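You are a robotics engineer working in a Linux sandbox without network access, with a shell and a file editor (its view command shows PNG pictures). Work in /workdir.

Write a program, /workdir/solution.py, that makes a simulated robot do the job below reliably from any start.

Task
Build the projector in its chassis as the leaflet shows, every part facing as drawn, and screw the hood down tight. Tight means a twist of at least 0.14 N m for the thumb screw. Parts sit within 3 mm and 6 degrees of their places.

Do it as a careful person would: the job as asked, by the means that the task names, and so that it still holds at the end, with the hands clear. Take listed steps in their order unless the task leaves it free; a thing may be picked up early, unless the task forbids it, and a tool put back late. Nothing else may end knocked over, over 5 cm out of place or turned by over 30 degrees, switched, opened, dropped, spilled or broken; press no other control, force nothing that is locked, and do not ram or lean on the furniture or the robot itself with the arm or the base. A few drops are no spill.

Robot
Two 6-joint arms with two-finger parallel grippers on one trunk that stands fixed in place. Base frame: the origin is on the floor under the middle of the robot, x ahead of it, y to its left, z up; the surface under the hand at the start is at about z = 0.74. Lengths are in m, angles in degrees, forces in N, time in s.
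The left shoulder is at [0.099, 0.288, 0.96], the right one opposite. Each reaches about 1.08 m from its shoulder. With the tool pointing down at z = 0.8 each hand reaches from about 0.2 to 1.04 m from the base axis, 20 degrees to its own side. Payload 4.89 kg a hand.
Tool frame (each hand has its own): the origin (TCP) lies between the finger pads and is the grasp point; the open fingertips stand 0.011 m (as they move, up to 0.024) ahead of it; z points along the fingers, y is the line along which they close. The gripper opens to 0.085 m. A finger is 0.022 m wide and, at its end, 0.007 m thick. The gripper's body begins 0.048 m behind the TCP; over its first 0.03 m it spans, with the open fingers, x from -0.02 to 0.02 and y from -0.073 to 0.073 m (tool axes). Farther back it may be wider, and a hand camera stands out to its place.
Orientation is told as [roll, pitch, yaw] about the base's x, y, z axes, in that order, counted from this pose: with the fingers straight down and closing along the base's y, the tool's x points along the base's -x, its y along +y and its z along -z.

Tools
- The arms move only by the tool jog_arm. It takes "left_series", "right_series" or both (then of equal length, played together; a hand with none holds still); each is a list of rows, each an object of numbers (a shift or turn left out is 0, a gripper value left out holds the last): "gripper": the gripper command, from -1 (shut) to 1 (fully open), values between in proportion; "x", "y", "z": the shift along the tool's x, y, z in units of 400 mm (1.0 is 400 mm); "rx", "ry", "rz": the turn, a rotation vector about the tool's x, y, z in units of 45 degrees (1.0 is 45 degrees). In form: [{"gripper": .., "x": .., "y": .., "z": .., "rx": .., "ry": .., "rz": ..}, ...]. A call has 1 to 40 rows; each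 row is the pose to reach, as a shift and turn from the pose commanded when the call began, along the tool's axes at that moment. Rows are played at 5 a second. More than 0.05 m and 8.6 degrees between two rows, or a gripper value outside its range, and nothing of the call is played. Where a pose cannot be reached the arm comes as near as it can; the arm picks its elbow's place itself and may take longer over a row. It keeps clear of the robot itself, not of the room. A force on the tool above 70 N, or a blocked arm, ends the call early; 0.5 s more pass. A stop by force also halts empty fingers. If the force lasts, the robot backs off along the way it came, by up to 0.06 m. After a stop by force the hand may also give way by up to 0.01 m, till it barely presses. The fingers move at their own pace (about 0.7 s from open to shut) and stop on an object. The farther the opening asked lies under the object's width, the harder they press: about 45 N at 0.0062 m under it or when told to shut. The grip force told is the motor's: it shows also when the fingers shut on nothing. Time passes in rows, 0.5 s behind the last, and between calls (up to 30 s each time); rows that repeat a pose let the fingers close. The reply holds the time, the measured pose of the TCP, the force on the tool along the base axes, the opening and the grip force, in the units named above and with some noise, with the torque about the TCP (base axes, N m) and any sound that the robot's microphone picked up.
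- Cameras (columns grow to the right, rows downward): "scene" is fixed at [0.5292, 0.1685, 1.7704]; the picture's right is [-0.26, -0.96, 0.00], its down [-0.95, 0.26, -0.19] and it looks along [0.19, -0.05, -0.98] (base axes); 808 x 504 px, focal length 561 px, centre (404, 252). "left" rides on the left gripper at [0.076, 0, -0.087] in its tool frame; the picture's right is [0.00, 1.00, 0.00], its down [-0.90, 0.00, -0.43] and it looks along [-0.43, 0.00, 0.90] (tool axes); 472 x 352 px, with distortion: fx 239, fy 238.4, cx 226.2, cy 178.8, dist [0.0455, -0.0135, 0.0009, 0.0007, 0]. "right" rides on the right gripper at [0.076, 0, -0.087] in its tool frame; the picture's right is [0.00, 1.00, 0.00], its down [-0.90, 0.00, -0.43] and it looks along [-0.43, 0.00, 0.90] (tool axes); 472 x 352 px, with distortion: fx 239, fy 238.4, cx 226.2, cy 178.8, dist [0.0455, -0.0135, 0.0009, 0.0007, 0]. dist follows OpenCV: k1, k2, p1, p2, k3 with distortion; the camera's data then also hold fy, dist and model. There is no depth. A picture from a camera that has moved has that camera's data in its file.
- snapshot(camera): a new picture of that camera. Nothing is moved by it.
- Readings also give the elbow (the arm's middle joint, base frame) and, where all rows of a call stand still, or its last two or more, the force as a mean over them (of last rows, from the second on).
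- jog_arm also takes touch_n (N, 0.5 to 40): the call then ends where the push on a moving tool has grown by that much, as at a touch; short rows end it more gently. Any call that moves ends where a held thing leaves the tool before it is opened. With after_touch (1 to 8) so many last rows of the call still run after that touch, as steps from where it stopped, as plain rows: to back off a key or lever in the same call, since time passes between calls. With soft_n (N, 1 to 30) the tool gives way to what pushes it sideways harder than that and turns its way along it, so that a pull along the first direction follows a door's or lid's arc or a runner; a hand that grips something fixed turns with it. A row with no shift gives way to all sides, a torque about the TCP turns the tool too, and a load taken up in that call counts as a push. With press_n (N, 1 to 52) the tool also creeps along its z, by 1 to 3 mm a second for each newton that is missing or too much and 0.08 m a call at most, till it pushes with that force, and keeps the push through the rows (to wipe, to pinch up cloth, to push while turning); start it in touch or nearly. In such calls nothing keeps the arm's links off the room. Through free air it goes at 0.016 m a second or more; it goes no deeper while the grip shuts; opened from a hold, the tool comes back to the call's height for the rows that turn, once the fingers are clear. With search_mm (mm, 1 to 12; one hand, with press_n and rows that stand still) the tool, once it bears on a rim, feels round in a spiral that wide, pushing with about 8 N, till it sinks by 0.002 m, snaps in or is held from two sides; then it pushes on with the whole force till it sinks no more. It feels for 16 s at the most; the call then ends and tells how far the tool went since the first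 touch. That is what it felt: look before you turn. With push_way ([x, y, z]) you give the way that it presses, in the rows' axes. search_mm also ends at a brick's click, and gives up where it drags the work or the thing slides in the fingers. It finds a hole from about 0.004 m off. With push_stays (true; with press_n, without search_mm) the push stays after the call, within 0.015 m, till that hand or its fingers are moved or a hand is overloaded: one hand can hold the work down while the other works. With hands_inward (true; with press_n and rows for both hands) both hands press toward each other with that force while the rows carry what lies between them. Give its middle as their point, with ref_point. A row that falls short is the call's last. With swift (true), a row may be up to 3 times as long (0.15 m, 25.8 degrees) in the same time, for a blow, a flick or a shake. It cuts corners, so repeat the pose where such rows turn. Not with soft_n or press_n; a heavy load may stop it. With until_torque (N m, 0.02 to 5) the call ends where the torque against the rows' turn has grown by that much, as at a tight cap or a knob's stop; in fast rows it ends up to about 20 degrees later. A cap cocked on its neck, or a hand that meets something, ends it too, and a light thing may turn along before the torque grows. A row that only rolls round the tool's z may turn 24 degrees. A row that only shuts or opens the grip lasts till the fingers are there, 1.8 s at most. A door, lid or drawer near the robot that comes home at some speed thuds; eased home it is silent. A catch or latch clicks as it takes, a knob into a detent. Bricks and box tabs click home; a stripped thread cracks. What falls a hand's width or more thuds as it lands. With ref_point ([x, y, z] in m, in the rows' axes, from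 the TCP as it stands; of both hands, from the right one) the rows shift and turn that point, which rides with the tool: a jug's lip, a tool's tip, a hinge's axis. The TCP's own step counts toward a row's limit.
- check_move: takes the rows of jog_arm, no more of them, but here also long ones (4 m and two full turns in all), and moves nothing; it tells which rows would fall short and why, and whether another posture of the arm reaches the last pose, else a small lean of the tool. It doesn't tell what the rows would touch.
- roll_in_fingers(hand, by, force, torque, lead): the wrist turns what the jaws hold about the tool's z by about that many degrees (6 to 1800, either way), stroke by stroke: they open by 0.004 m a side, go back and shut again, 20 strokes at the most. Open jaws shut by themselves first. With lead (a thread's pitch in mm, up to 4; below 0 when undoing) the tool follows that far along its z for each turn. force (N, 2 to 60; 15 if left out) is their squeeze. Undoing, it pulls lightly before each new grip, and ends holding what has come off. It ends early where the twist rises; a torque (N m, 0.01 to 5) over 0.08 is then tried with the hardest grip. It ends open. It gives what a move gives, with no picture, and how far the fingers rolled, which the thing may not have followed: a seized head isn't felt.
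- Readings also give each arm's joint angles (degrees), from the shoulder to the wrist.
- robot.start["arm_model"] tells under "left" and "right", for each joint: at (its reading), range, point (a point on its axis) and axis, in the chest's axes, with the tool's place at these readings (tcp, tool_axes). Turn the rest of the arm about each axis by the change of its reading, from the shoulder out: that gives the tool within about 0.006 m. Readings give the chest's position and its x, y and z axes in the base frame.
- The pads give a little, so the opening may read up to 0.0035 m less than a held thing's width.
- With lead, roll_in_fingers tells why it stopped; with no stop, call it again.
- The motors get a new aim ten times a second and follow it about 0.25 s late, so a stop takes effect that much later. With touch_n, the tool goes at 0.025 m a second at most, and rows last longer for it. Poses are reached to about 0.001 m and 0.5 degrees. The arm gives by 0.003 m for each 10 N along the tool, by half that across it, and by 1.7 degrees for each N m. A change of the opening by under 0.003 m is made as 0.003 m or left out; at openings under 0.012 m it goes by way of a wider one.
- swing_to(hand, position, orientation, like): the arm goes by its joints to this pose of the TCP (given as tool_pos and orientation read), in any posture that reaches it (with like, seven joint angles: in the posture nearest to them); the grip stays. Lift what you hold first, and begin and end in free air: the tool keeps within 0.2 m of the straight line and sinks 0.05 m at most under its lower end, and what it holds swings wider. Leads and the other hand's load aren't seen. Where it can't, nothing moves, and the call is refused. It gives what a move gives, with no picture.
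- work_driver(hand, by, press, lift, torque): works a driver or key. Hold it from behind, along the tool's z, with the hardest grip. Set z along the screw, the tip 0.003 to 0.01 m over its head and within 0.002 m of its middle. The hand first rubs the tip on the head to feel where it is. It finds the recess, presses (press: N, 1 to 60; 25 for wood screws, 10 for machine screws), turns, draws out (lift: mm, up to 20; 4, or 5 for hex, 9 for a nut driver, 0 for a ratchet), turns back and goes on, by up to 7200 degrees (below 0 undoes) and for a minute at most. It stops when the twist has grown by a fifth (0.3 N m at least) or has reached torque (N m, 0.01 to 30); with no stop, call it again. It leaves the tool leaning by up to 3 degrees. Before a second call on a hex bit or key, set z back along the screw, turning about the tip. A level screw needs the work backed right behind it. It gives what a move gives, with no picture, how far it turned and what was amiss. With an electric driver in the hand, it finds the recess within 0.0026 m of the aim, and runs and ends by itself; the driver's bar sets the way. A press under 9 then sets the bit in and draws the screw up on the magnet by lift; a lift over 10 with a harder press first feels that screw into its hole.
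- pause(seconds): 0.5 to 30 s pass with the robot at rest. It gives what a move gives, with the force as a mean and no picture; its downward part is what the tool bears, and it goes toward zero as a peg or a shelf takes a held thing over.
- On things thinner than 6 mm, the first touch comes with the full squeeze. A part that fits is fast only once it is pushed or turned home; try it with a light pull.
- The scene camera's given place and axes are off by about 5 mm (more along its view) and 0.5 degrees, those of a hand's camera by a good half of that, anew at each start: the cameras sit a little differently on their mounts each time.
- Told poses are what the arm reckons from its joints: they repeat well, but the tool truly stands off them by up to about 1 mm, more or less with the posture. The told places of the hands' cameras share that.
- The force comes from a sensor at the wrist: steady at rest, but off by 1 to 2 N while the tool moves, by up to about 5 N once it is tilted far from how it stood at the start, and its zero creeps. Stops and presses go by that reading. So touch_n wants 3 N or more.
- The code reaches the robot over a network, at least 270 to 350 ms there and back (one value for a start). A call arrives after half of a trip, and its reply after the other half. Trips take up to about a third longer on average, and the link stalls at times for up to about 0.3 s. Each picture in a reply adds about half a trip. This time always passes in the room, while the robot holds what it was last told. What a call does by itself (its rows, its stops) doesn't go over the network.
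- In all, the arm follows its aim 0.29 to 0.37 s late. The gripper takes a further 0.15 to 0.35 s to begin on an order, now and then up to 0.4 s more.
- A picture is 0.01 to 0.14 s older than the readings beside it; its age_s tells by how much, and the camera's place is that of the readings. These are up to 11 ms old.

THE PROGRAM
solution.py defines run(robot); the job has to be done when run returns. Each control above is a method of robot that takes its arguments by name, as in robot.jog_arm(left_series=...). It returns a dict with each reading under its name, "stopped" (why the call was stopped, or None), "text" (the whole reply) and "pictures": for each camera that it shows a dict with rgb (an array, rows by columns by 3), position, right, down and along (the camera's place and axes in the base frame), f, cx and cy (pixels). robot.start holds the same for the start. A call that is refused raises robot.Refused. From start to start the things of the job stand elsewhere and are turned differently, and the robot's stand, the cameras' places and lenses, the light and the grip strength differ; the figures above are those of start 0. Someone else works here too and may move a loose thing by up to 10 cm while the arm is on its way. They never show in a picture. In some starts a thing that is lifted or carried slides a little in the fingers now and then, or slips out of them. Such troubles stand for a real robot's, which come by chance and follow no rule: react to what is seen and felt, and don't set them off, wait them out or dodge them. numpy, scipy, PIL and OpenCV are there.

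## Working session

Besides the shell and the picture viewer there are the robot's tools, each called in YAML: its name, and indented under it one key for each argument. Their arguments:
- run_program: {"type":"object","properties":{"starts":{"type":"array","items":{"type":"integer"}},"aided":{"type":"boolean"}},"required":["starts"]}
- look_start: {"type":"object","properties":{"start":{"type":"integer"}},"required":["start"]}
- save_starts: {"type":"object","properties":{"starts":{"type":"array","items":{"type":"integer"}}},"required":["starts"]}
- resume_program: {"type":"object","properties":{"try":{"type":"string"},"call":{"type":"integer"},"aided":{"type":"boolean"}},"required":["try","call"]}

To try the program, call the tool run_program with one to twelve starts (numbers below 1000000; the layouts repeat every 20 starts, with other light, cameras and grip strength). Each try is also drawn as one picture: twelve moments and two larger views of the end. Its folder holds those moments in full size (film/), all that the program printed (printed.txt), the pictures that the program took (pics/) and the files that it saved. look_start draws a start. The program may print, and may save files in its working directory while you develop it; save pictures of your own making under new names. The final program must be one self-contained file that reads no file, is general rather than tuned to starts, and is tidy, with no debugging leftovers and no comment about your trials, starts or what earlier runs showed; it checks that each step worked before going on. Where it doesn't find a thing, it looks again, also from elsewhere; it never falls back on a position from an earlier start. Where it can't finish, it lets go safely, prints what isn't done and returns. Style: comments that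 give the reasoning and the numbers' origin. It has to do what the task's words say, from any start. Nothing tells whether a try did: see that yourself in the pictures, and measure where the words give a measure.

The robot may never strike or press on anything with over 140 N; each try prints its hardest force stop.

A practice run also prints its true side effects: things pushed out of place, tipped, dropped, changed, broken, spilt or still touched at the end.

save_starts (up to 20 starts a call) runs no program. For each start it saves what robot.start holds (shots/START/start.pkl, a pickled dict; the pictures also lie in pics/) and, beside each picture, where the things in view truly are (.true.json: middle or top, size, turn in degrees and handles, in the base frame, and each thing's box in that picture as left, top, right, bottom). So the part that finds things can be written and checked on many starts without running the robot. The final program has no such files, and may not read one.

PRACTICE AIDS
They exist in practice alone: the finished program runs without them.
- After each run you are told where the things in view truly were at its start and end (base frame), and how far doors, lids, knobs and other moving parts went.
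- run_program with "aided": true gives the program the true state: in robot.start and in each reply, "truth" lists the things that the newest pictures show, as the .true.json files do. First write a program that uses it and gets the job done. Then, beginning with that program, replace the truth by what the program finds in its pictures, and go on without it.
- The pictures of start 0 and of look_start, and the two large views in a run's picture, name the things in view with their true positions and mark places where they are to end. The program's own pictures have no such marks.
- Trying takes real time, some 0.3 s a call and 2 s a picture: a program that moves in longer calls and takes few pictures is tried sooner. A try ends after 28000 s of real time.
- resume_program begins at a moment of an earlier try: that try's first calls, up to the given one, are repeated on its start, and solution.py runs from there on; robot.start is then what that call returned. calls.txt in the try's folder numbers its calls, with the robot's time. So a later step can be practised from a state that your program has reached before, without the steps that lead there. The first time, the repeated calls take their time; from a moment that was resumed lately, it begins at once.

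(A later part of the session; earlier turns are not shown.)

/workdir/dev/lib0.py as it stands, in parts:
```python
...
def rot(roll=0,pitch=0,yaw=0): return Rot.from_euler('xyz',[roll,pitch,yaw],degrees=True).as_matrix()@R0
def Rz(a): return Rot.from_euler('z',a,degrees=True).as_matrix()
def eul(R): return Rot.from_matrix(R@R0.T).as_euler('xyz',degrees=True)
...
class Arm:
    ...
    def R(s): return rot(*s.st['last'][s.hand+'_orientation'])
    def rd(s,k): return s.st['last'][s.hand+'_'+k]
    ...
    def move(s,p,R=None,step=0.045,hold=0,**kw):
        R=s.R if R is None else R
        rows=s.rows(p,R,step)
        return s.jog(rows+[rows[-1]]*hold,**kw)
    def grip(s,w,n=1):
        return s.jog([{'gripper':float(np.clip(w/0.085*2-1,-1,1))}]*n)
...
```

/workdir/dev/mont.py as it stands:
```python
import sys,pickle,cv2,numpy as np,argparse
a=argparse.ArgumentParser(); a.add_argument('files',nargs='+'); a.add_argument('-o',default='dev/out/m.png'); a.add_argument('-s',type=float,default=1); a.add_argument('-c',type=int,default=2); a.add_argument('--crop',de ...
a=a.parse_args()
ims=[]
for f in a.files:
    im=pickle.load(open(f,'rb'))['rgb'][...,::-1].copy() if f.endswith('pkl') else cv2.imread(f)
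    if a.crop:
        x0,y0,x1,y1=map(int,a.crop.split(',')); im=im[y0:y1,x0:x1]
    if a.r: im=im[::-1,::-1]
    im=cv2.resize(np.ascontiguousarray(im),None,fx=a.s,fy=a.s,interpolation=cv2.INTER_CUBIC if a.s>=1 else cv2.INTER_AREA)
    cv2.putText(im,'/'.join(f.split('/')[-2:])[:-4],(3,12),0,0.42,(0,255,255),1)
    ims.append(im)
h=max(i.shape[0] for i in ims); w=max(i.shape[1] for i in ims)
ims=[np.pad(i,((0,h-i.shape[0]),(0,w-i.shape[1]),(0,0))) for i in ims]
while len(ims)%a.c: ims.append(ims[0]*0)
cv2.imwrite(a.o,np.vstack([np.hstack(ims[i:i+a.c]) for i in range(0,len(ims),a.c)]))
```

View /workdir/dev/out/a.png

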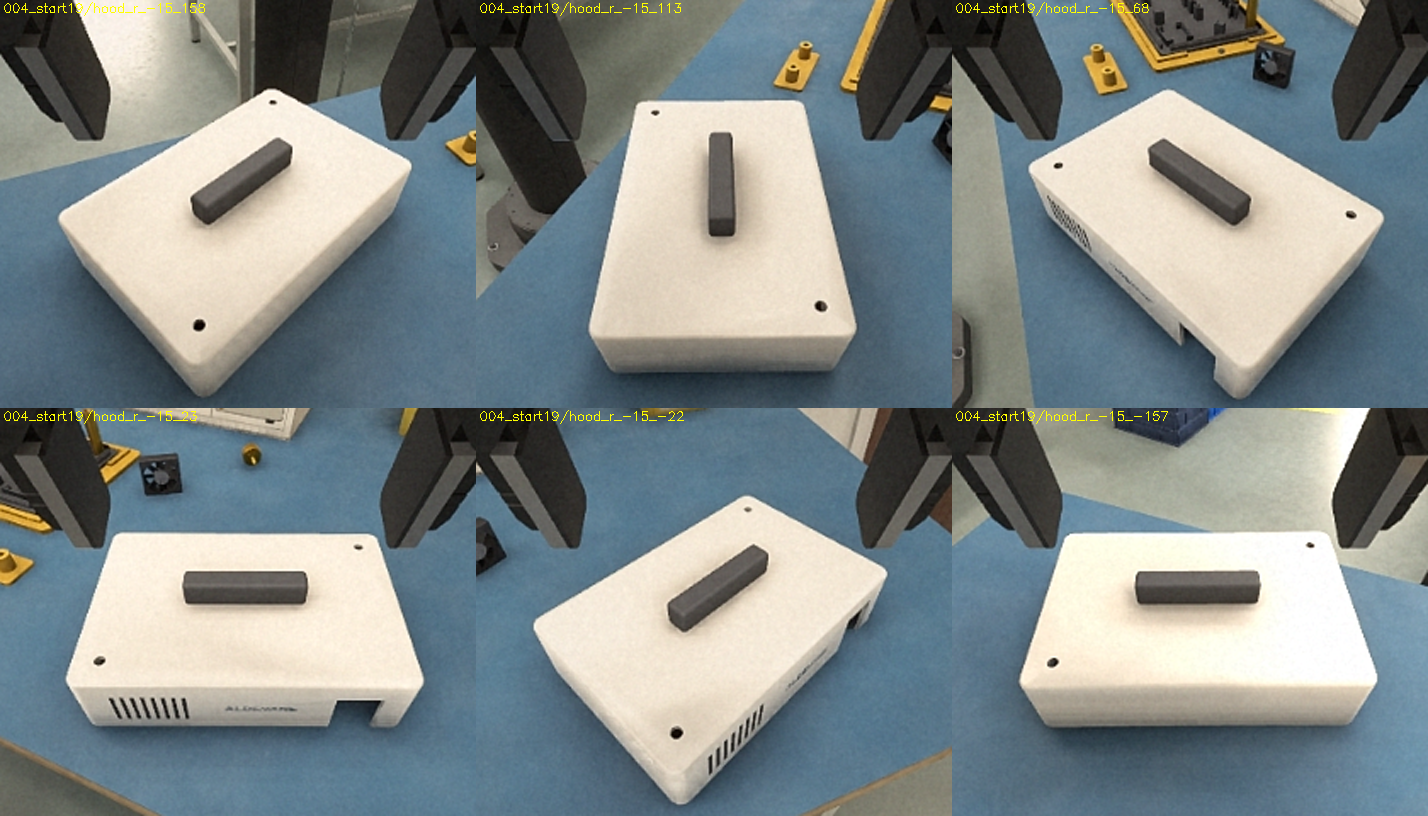

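View /workdir/dev/out/b.png

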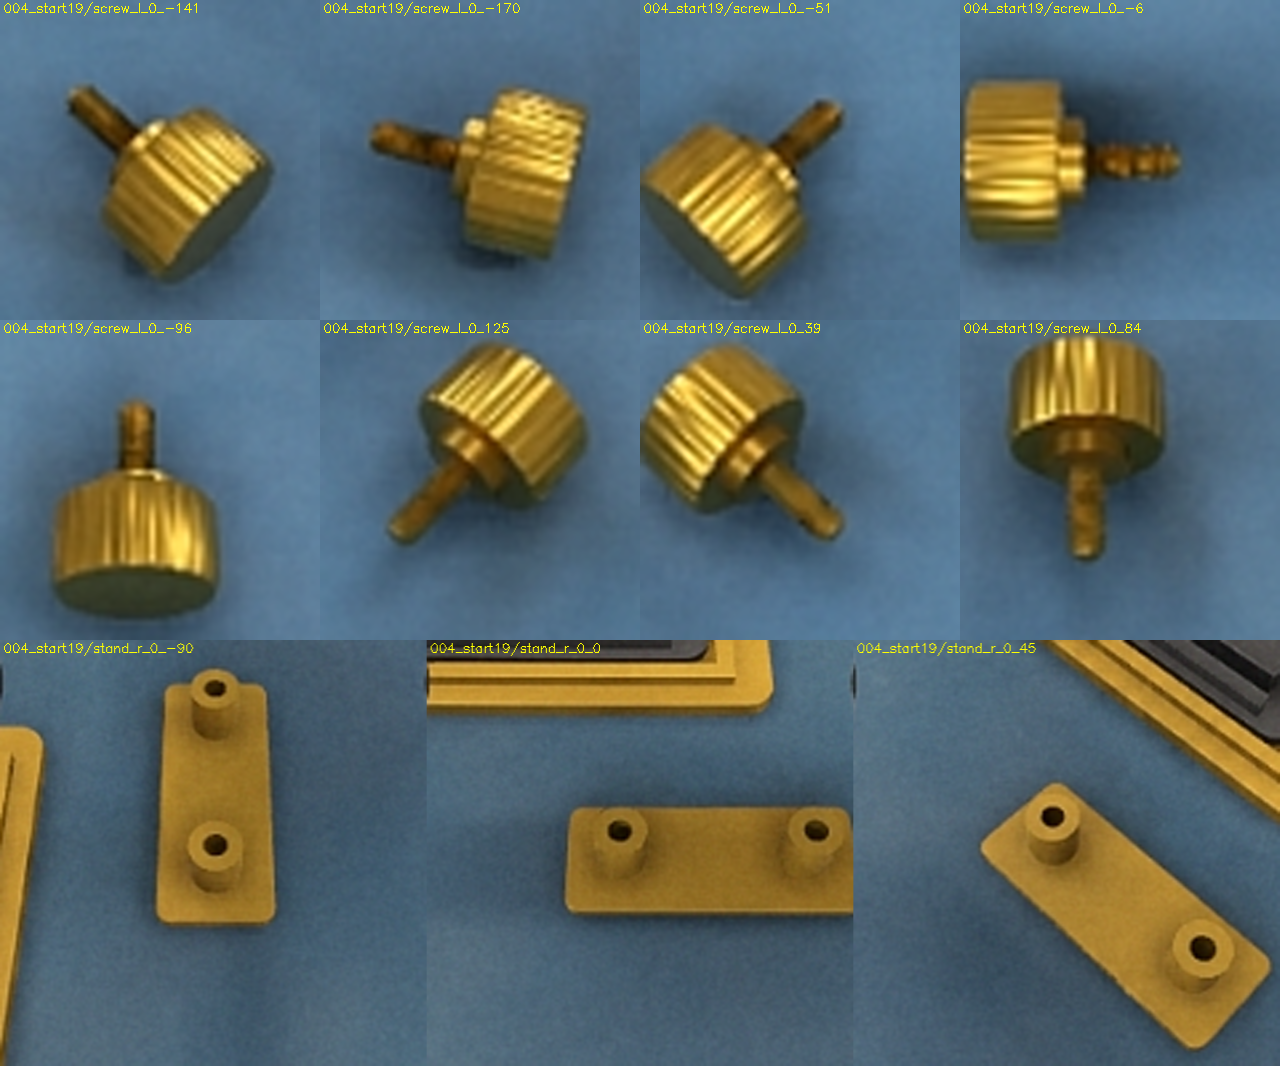

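```bash
cd /workdir
cat >> dev/lib0.py <<'EOF'
def ik(hand,p,R):
    s=1 if hand=='left' else -1
    W=np.array(p)-0.242*R[:,2]-[0.06,0.42*s,0.96]
    r=np.hypot(W[0],W[1]); phi=np.arctan2(W[1],W[0])+s*np.arcsin(0.134/r)
    u=np.array([np.cos(phi),np.sin(phi),0]); v=np.array([-u[1],u[0],0])
    a=np.cross(R[:,2],v); a/=np.linalg.norm(a)
    w1=W-0.1*a
    reach=np.hypot(w1@u,w1[2])
    j7=s*np.degrees(np.arctan2(-a@R[:,1],-a@R[:,0]))
    return reach,j7,-s*np.degrees(phi)
EOF
python3 -c "
exec(open('dev/lib0.py').read())
import glob
for f in sorted(glob.glob('runs/004_start19/funnel*.pkl')+glob.glob('runs/004_start19/chasB*.pkl')):
    d=pickle.load(open(f,'rb'))
    Rc=np.c_[d['right'],d['down'],d['along']]
    print(f[17:],d['tool_p'],eul(d['tool_R']).round(1),np.round(ik('left',d['tool_p'],d['tool_R']),3),(d['tool_R'].T@(d['position']-d['tool_p'])).round(4),Rot.from_matrix(d['tool_R'].T@Rc).as_euler('xyz',degrees=True).round(2),d['age_s'])
print(ik('left',[0.6319, 0.4462, 1.0873],rot(0,0,-0.1)),ik('right',[0.6002, -0.0198, 1.0003],rot(-0.1, -19.8, -5.7)))
"
```

```text
chasB_l_0_-135.pkl [ 0.7792 -0.0755  0.8209] [ 1.000e-01 -1.000e-01 -1.351e+02] [   0.77  -109.396   25.704] [ 0.0767  0.0005 -0.0877] [-2.550e+01 -5.000e-02  8.981e+01] 0.049
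chasB_l_0_-175.pkl [ 0.7791 -0.0757  0.8211] [-1.000e-01 -0.000e+00 -1.751e+02] [   0.77  -149.321   25.779] [ 0.0769  0.     -0.0876] [-2.551e+01 -4.000e-02  8.989e+01] 0.043
chasB_l_0_-45.pkl [ 0.7802 -0.0754  0.8217] [  0.1   0.1 -44.8] [  0.771 -19.06   25.74 ] [ 0.0756  0.0003 -0.0877] [-25.43   0.    89.8 ] 0.043
chasB_l_0_-90.pkl [ 0.7803 -0.0755  0.8209] [  0.    0.1 -89.9] [  0.771 -64.167  25.733] [ 0.0763  0.0003 -0.0876] [-2.545e+01 -7.000e-02  8.981e+01] 0.034
chasB_l_0_0.pkl [ 0.7806 -0.0751  0.8199] [-0.1  0.1 -0.3] [ 0.771 25.338 25.638] [ 0.0758 -0.0005 -0.088 ] [-2.542e+01  4.000e-02  8.980e+01] 0.032
chasB_l_0_135.pkl [ 0.779  -0.0755  0.822 ] [-1.000e-01 -4.000e-01  1.346e+02] [  0.772 160.41   25.809] [ 0.0767 -0.0006 -0.0873] [-2.551e+01  8.000e-02  8.991e+01] 0.032
chasB_l_0_45.pkl [ 0.7809 -0.0747  0.821 ] [ 0.   0.1 45.1] [ 0.771 70.716 25.616] [ 0.076  -0.0004 -0.0874] [-2.55e+01  2.00e-02  8.98e+01] 0.047
chasB_l_0_90.pkl [ 0.7803 -0.0736  0.8208] [-0.   0.3 90.2] [  0.769 115.719  25.518] [ 0.0763 -0.0009 -0.0876] [-2.545e+01  3.000e-02  8.983e+01] 0.019
funnel_l_0_-10.pkl [0.9708 0.2637 0.8153] [-0.3 -0.7 29.6] [ 0.817 31.025  1.427] [ 0.0758 -0.0005 -0.0875] [-2.538e+01  3.000e-02  8.988e+01] 0.035
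funnel_l_0_-100.pkl [0.9692 0.2588 0.8124] [  0.5  -0.1 -83.5] [  0.817 -81.797   1.702] [ 0.0762  0.0004 -0.0875] [-25.51  -0.11  89.89] 0.019
funnel_l_0_-145.pkl [0.9603 0.2457 0.8047] [   0.    -0.2 -145. ] [   0.812 -142.478    2.522] [ 0.0768  0.0004 -0.0881] [-2.554e+01  3.000e-02  8.982e+01] 0.046
funnel_l_0_-55.pkl [0.9709 0.2582 0.8124] [-0.4 -0.8  6.5] [0.817 8.169 1.67 ] [ 0.0758 -0.0004 -0.0876] [-2.542e+01 -2.000e-02  8.985e+01] 0.044
funnel_l_0_35.pkl [0.9699 0.2664 0.8189] [-0.4 -0.3 40.4] [ 0.817 41.605  1.206] [ 0.076  -0.0002 -0.0875] [-2.545e+01  5.000e-02  8.983e+01] 0.041
(np.float64(0.5872505177658264), np.float64(-16.25930259415287), np.float64(-16.159302594152873)) (np.float64(0.5578127277020939), np.float64(33.20164520379705), np.float64(29.10917671863751))
```

```bash
cd /workdir; cat dev/lib0.py > solution.py; cat >> solution.py <<'EOF'
def run(robot):
    st={'last':robot.start}
    L=Arm(robot,'left',st); Rr=Arm(robot,'right',st)
    home={'left':[0.5,0.55,1.0],'right':[0.5,-0.55,1.0]}
    Rr.move(home['right'],rot(0,0,0)); L.move(home['left'],rot(0,0,0))
    r=robot.snapshot(camera='scene'); T=r['truth']
    ch=np.array([t for t in T if 'chassis' in t['name']][0]['centre'])
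    def near(r,name,p):
        c=[t for t in r['truth'] if t['name']==name]
        return min(c,key=lambda t:np.linalg.norm(np.array(t['centre'])-p)) if c else None
    def log(tag,A,r,name):
        t=near(r,name,A.p)
        ex=[l for l in r['text'].split('\n') if not l.startswith(('left','right','chest','time'))]
        print('  ',tag,r['time'],'gap',A.rd('finger_gap'),A.rd('grip_force'),'F',A.rd('contact_force'),None if t is None else (np.round(np.array(t['centre'])-A.p,3).tolist(),t['yaw'],t['tilt']),ex)
    prev=None
    for t in T:
        n=t['name']
        if 'chassis' in n or 'leaflet' in n: continue
        c=np.array(t['centre']); yaw=(t['yaw']+90.5)%180-90.5
        z=t['foot_top_z'][1]-0.006
        if 'hood' in n: z+=0.017
        if 'screw' in n: z=0.768
        if 'unit' in n: c=c+Rz(t['yaw'])@[0,0.012,0]; yaw=(t['yaw']+180)%180-90
        p=np.r_[c[:2],z]; R=rot(0,0,yaw)
        A=min((L,Rr),key=lambda A:ik(A.hand,p,R)[0])
        if ik(A.hand,p+[0,0,0.09],R)[0]>0.81: print('skip',n); continue
        if prev is not None and prev is not A: prev.move(home[prev.hand],rot())
        prev=A
        print(n,A.hand,c)
        A.move(p+[0,0,0.09],R,hold=1); 
        w=0.014 if 'hood' in n else 0.022 if 'screw' in n else 0.032 if 'unit' in n else t['size'][1]
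        r=A.grip(w+0.02); log('above',A,r,n)
        t2=near(r,n,c)
        if np.linalg.norm(np.array(t2['centre'])-t['centre'])>0.002: print('   MOVED',t,t2); continue
        r=A.move(p,R,step=0.02,hold=1); log('down',A,r,n)
        t2=near(r,n,c)
        if np.linalg.norm(np.array(t2['centre'])-t['centre'])>0.002: print('   MOVED2',t,t2); A.move(p+[0,0,0.09],R); continue
        r=A.grip(w-0.007); log('grip',A,r,n)
        r=A.move(p+[0,0,0.08],R,step=0.02,hold=1); log('lift',A,r,n)
        q=p+[0,0,0.08]; q[0]-=0.12
        r=A.move(q,rot(0,0,yaw+40),step=0.02,hold=1); log('carry',A,r,n)
        r=A.move(p+[0,0,0.08],R,step=0.02,hold=1); log('back',A,r,n)
        r=A.move(p+[0,0,0.025],R,step=0.02,hold=1); log('low',A,r,n)
        r=A.move(p,R,step=0.003,touch_n=4); log('set',A,r,n)
        r=A.grip(w+0.02); log('open',A,r,n)
        A.move(p+[0,0,0.1],R)
EOF
```

```text
(no output)
```

run_program:
  starts: [3,4,6,13]
  aided: true

```text
start 3: the program crashed; ended at 6 s after 3 calls; force stops 0; side effects: none; picture: runs/005_start3/film.png
truly, at the start (base frame, m): finned lamp block middle [0.579, 0.3, 0.761], turned -98.0 degrees; blue light funnel middle [0.673, 0.496, 0.761], turned 88.0 degrees; fresnel lens middle [0.74, 0.395, 0.767], turned -90.0 degrees; picture panel middle [0.74, 0.355, 0.767], turned -90.0 degrees; fresnel lens middle [0.74, 0.275, 0.767], turned -90.0 degrees; fold mirror middle [0.74, 0.315, 0.767], turned -90.0 degrees; lens unit middle [0.831, 0.381, 0.76], turned 26.0 degrees; cooling fan middle [0.618, 0.391, 0.76], turned 42.0 degrees; driver board middle [0.74, 0.235, 0.765], turned -90.0 degrees; projector hood middle [0.57, -0.166, 0.774], turned 171.0 degrees; thumb screw middle [0.552,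 0.118, 0.751], turned 112.0 degrees; thumb screw middle [0.459, 0.008, 0.751], turned 58.0 degrees; projector chassis middle [0.68, 0.07, 0.772], turned -90.0 degrees; projector leaflet middle [0.95, 0.016, 0.873], turned -96.0 degrees
truly, at the end (base frame, m): finned lamp block middle [0.579, 0.3, 0.761], turned -98.0 degrees; blue light funnel middle [0.673, 0.496, 0.761], turned 88.0 degrees; fresnel lens middle [0.74, 0.395, 0.767], turned -90.0 degrees; picture panel middle [0.74, 0.355, 0.767], turned -90.0 degrees; fresnel lens middle [0.74, 0.275, 0.767], turned -90.0 degrees; fold mirror middle [0.74, 0.315, 0.767], turned -90.0 degrees; lens unit middle [0.831, 0.381, 0.76], turned 26.0 degrees; cooling fan middle [0.618, 0.391, 0.76], turned 42.0 degrees; driver board middle [0.74, 0.235, 0.765], turned -90.0 degrees; projector hood middle [0.57, -0.166, 0.774], turned 171.0 degrees; thumb screw middle [0.552, 0.118, 0.751], turned 112.0 degrees; thumb screw middle [0.459, 0.008, 0.751], turned 58.0 degrees
Traceback (most recent call last):
  File "solution.py", line 56, in run
    ch=np.array([t for t in T if 'chassis' in t['name']][0]['centre'])
                ~~~~~~~~~~~~~~~~~~~~~~~~~~~~~~~~~~~~~~~~^^^
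IndexError: list index out of range

start 4: the program crashed; ended at 6 s after 3 calls; force stops 0; side effects: none; picture: runs/005_start4/film.png
truly, at the start (base frame, m): finned lamp block middle [0.503, 0.207, 0.761], turned 71.0 degrees; blue light funnel middle [0.639, 0.321, 0.761], turned -75.0 degrees; fresnel lens middle [0.74, 0.395, 0.767], turned -90.0 degrees; picture panel middle [0.74, 0.355, 0.767], turned -90.0 degrees; fresnel lens middle [0.74, 0.275, 0.767], turned -90.0 degrees; fold mirror middle [0.74, 0.315, 0.767], turned -90.0 degrees; lens unit middle [0.562, 0.317, 0.76], turned 103.0 degrees; cooling fan middle [0.746, -0.076, 0.76], turned 61.0 degrees; driver board middle [0.74, 0.235, 0.765], turned -90.0 degrees; projector hood middle [0.662, -0.268, 0.774], turned -177.0 degrees; thumb screw middle [0.494, -0.124, 0.751], turned 6.0 degrees; thumb screw middle [0.496, 0.111, 0.751], turned 167.0 degrees; projector chassis middle [0.68, 0.07, 0.772], turned -90.0 degrees; projector leaflet middle [0.939, -0.017, 0.873], turned -108.0 degrees
truly, at the end (base frame, m): finned lamp block middle [0.503, 0.207, 0.761], turned 71.0 degrees; blue light funnel middle [0.639, 0.321, 0.761], turned -75.0 degrees; fresnel lens middle [0.74, 0.395, 0.767], turned -90.0 degrees; picture panel middle [0.74, 0.355, 0.767], turned -90.0 degrees; fresnel lens middle [0.74, 0.275, 0.767], turned -90.0 degrees; fold mirror middle [0.74, 0.315, 0.767], turned -90.0 degrees; lens unit middle [0.562, 0.317, 0.76], turned 103.0 degrees; cooling fan middle [0.746, -0.076, 0.76], turned 61.0 degrees; driver board middle [0.74, 0.235, 0.765], turned -90.0 degrees; projector hood middle [0.662, -0.268, 0.774], turned -177.0 degrees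; thumb screw middle [0.494, -0.124, 0.751], turned 6.0 degrees; thumb screw middle [0.496, 0.111, 0.751], turned 167.0 degrees
Traceback (most recent call last):
  File "solution.py", line 56, in run
    ch=np.array([t for t in T if 'chassis' in t['name']][0]['centre'])
                ~~~~~~~~~~~~~~~~~~~~~~~~~~~~~~~~~~~~~~~~^^^
IndexError: list index out of range

start 6: the program crashed; ended at 5 s after 3 calls; force stops 0; side effects: none; picture: runs/005_start6/film.png
truly, at the start (base frame, m): finned lamp block middle [0.617, 0.183, 0.761], turned 128.0 degrees; blue light funnel middle [0.82, 0.35, 0.761], turned 91.0 degrees; fresnel lens middle [0.74, 0.295, 0.767], turned -90.0 degrees; picture panel middle [0.74, 0.255, 0.767], turned -90.0 degrees; fresnel lens middle [0.74, 0.175, 0.767], turned -90.0 degrees; fold mirror middle [0.74, 0.215, 0.767], turned -90.0 degrees; lens unit middle [0.48, 0.027, 0.76], turned 134.0 degrees; cooling fan middle [0.573, 0.112, 0.76], turned 178.0 degrees; driver board middle [0.74, 0.135, 0.765], turned -90.0 degrees; projector hood middle [0.674, -0.315, 0.774], turned 176.0 degrees; thumb screw middle [0.551, -0.033, 0.751], turned 75.0 degrees; thumb screw middle [0.487, -0.237, 0.751], turned 165.0 degrees; projector chassis middle [0.68, -0.03, 0.772], turned -90.0 degrees
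truly, at the end (base frame, m): finned lamp block middle [0.617, 0.183, 0.761], turned 128.0 degrees; blue light funnel middle [0.82, 0.35, 0.761], turned 91.0 degrees; fresnel lens middle [0.74, 0.295, 0.767], turned -90.0 degrees; picture panel middle [0.74, 0.255, 0.767], turned -90.0 degrees; fresnel lens middle [0.74, 0.175, 0.767], turned -90.0 degrees; fold mirror middle [0.74, 0.215, 0.767], turned -90.0 degrees; lens unit middle [0.48, 0.027, 0.76], turned 134.0 degrees; cooling fan middle [0.573, 0.112, 0.76], turned 178.0 degrees; driver board middle [0.74, 0.135, 0.765], turned -90.0 degrees; projector hood middle [0.674, -0.315, 0.774], turned 176.0 degrees; thumb screw middle [0.551, -0.033, 0.751], turned 75.0 degrees; thumb screw middle [0.487, -0.237, 0.751], turned 165.0 degrees
Traceback (most recent call last):
  File "solution.py", line 56, in run
    ch=np.array([t for t in T if 'chassis' in t['name']][0]['centre'])
                ~~~~~~~~~~~~~~~~~~~~~~~~~~~~~~~~~~~~~~~~^^^
IndexError: list index out of range

start 13: the program crashed; ended at 5 s after 3 calls; force stops 0; side effects: none; picture: runs/005_start13/film.png
truly, at the start (base frame, m): finned lamp block middle [0.537, 0.258, 0.761], turned 119.0 degrees; blue light funnel middle [0.565, 0.126, 0.761], turned -106.0 degrees; fresnel lens middle [0.69, 0.195, 0.767], turned -90.0 degrees; picture panel middle [0.69, 0.155, 0.767], turned -90.0 degrees; fresnel lens middle [0.69, 0.075, 0.767], turned -90.0 degrees; fold mirror middle [0.69, 0.115, 0.767], turned -90.0 degrees; lens unit middle [0.486, -0.04, 0.76], turned 69.0 degrees; cooling fan middle [0.785, 0.056, 0.76], turned -78.0 degrees; driver board middle [0.69, 0.035, 0.765], turned -90.0 degrees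; projector hood middle [0.555, -0.421, 0.774], turned 132.0 degrees; thumb screw middle [0.453, -0.122, 0.751], turned -95.0 degrees; thumb screw middle [0.585, 0.015, 0.751], turned -34.0 degrees; projector leaflet middle [0.878, -0.24, 0.873], turned -74.0 degrees; projector chassis middle [0.63, -0.13, 0.772], turned -90.0 degrees
truly, at the end (base frame, m): finned lamp block middle [0.537, 0.258, 0.761], turned 119.0 degrees; blue light funnel middle [0.565, 0.126, 0.761], turned -106.0 degrees; fresnel lens middle [0.69, 0.195, 0.767], turned -90.0 degrees; picture panel middle [0.69, 0.155, 0.767], turned -90.0 degrees; fresnel lens middle [0.69, 0.075, 0.767], turned -90.0 degrees; fold mirror middle [0.69, 0.115, 0.767], turned -90.0 degrees; lens unit middle [0.486, -0.04, 0.76], turned 69.0 degrees; cooling fan middle [0.785, 0.056, 0.76], turned -78.0 degrees; driver board middle [0.69, 0.035, 0.765], turned -90.0 degrees; projector hood middle [0.555, -0.421, 0.774], turned 132.0 degrees; thumb screw middle [0.453, -0.122, 0.751], turned -95.0 degrees; thumb screw middle [0.585, 0.015, 0.751], turned -34.0 degrees
Traceback (most recent call last):
  File "solution.py", line 56, in run
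    ch=np.array([t for t in T if 'chassis' in t['name']][0]['centre'])
                ~~~~~~~~~~~~~~~~~~~~~~~~~~~~~~~~~~~~~~~~^^^
IndexError: list index out of range
```

```bash
cd /workdir; sed -i '/ch=np.array/d' solution.py
```

```text
(no output)
```

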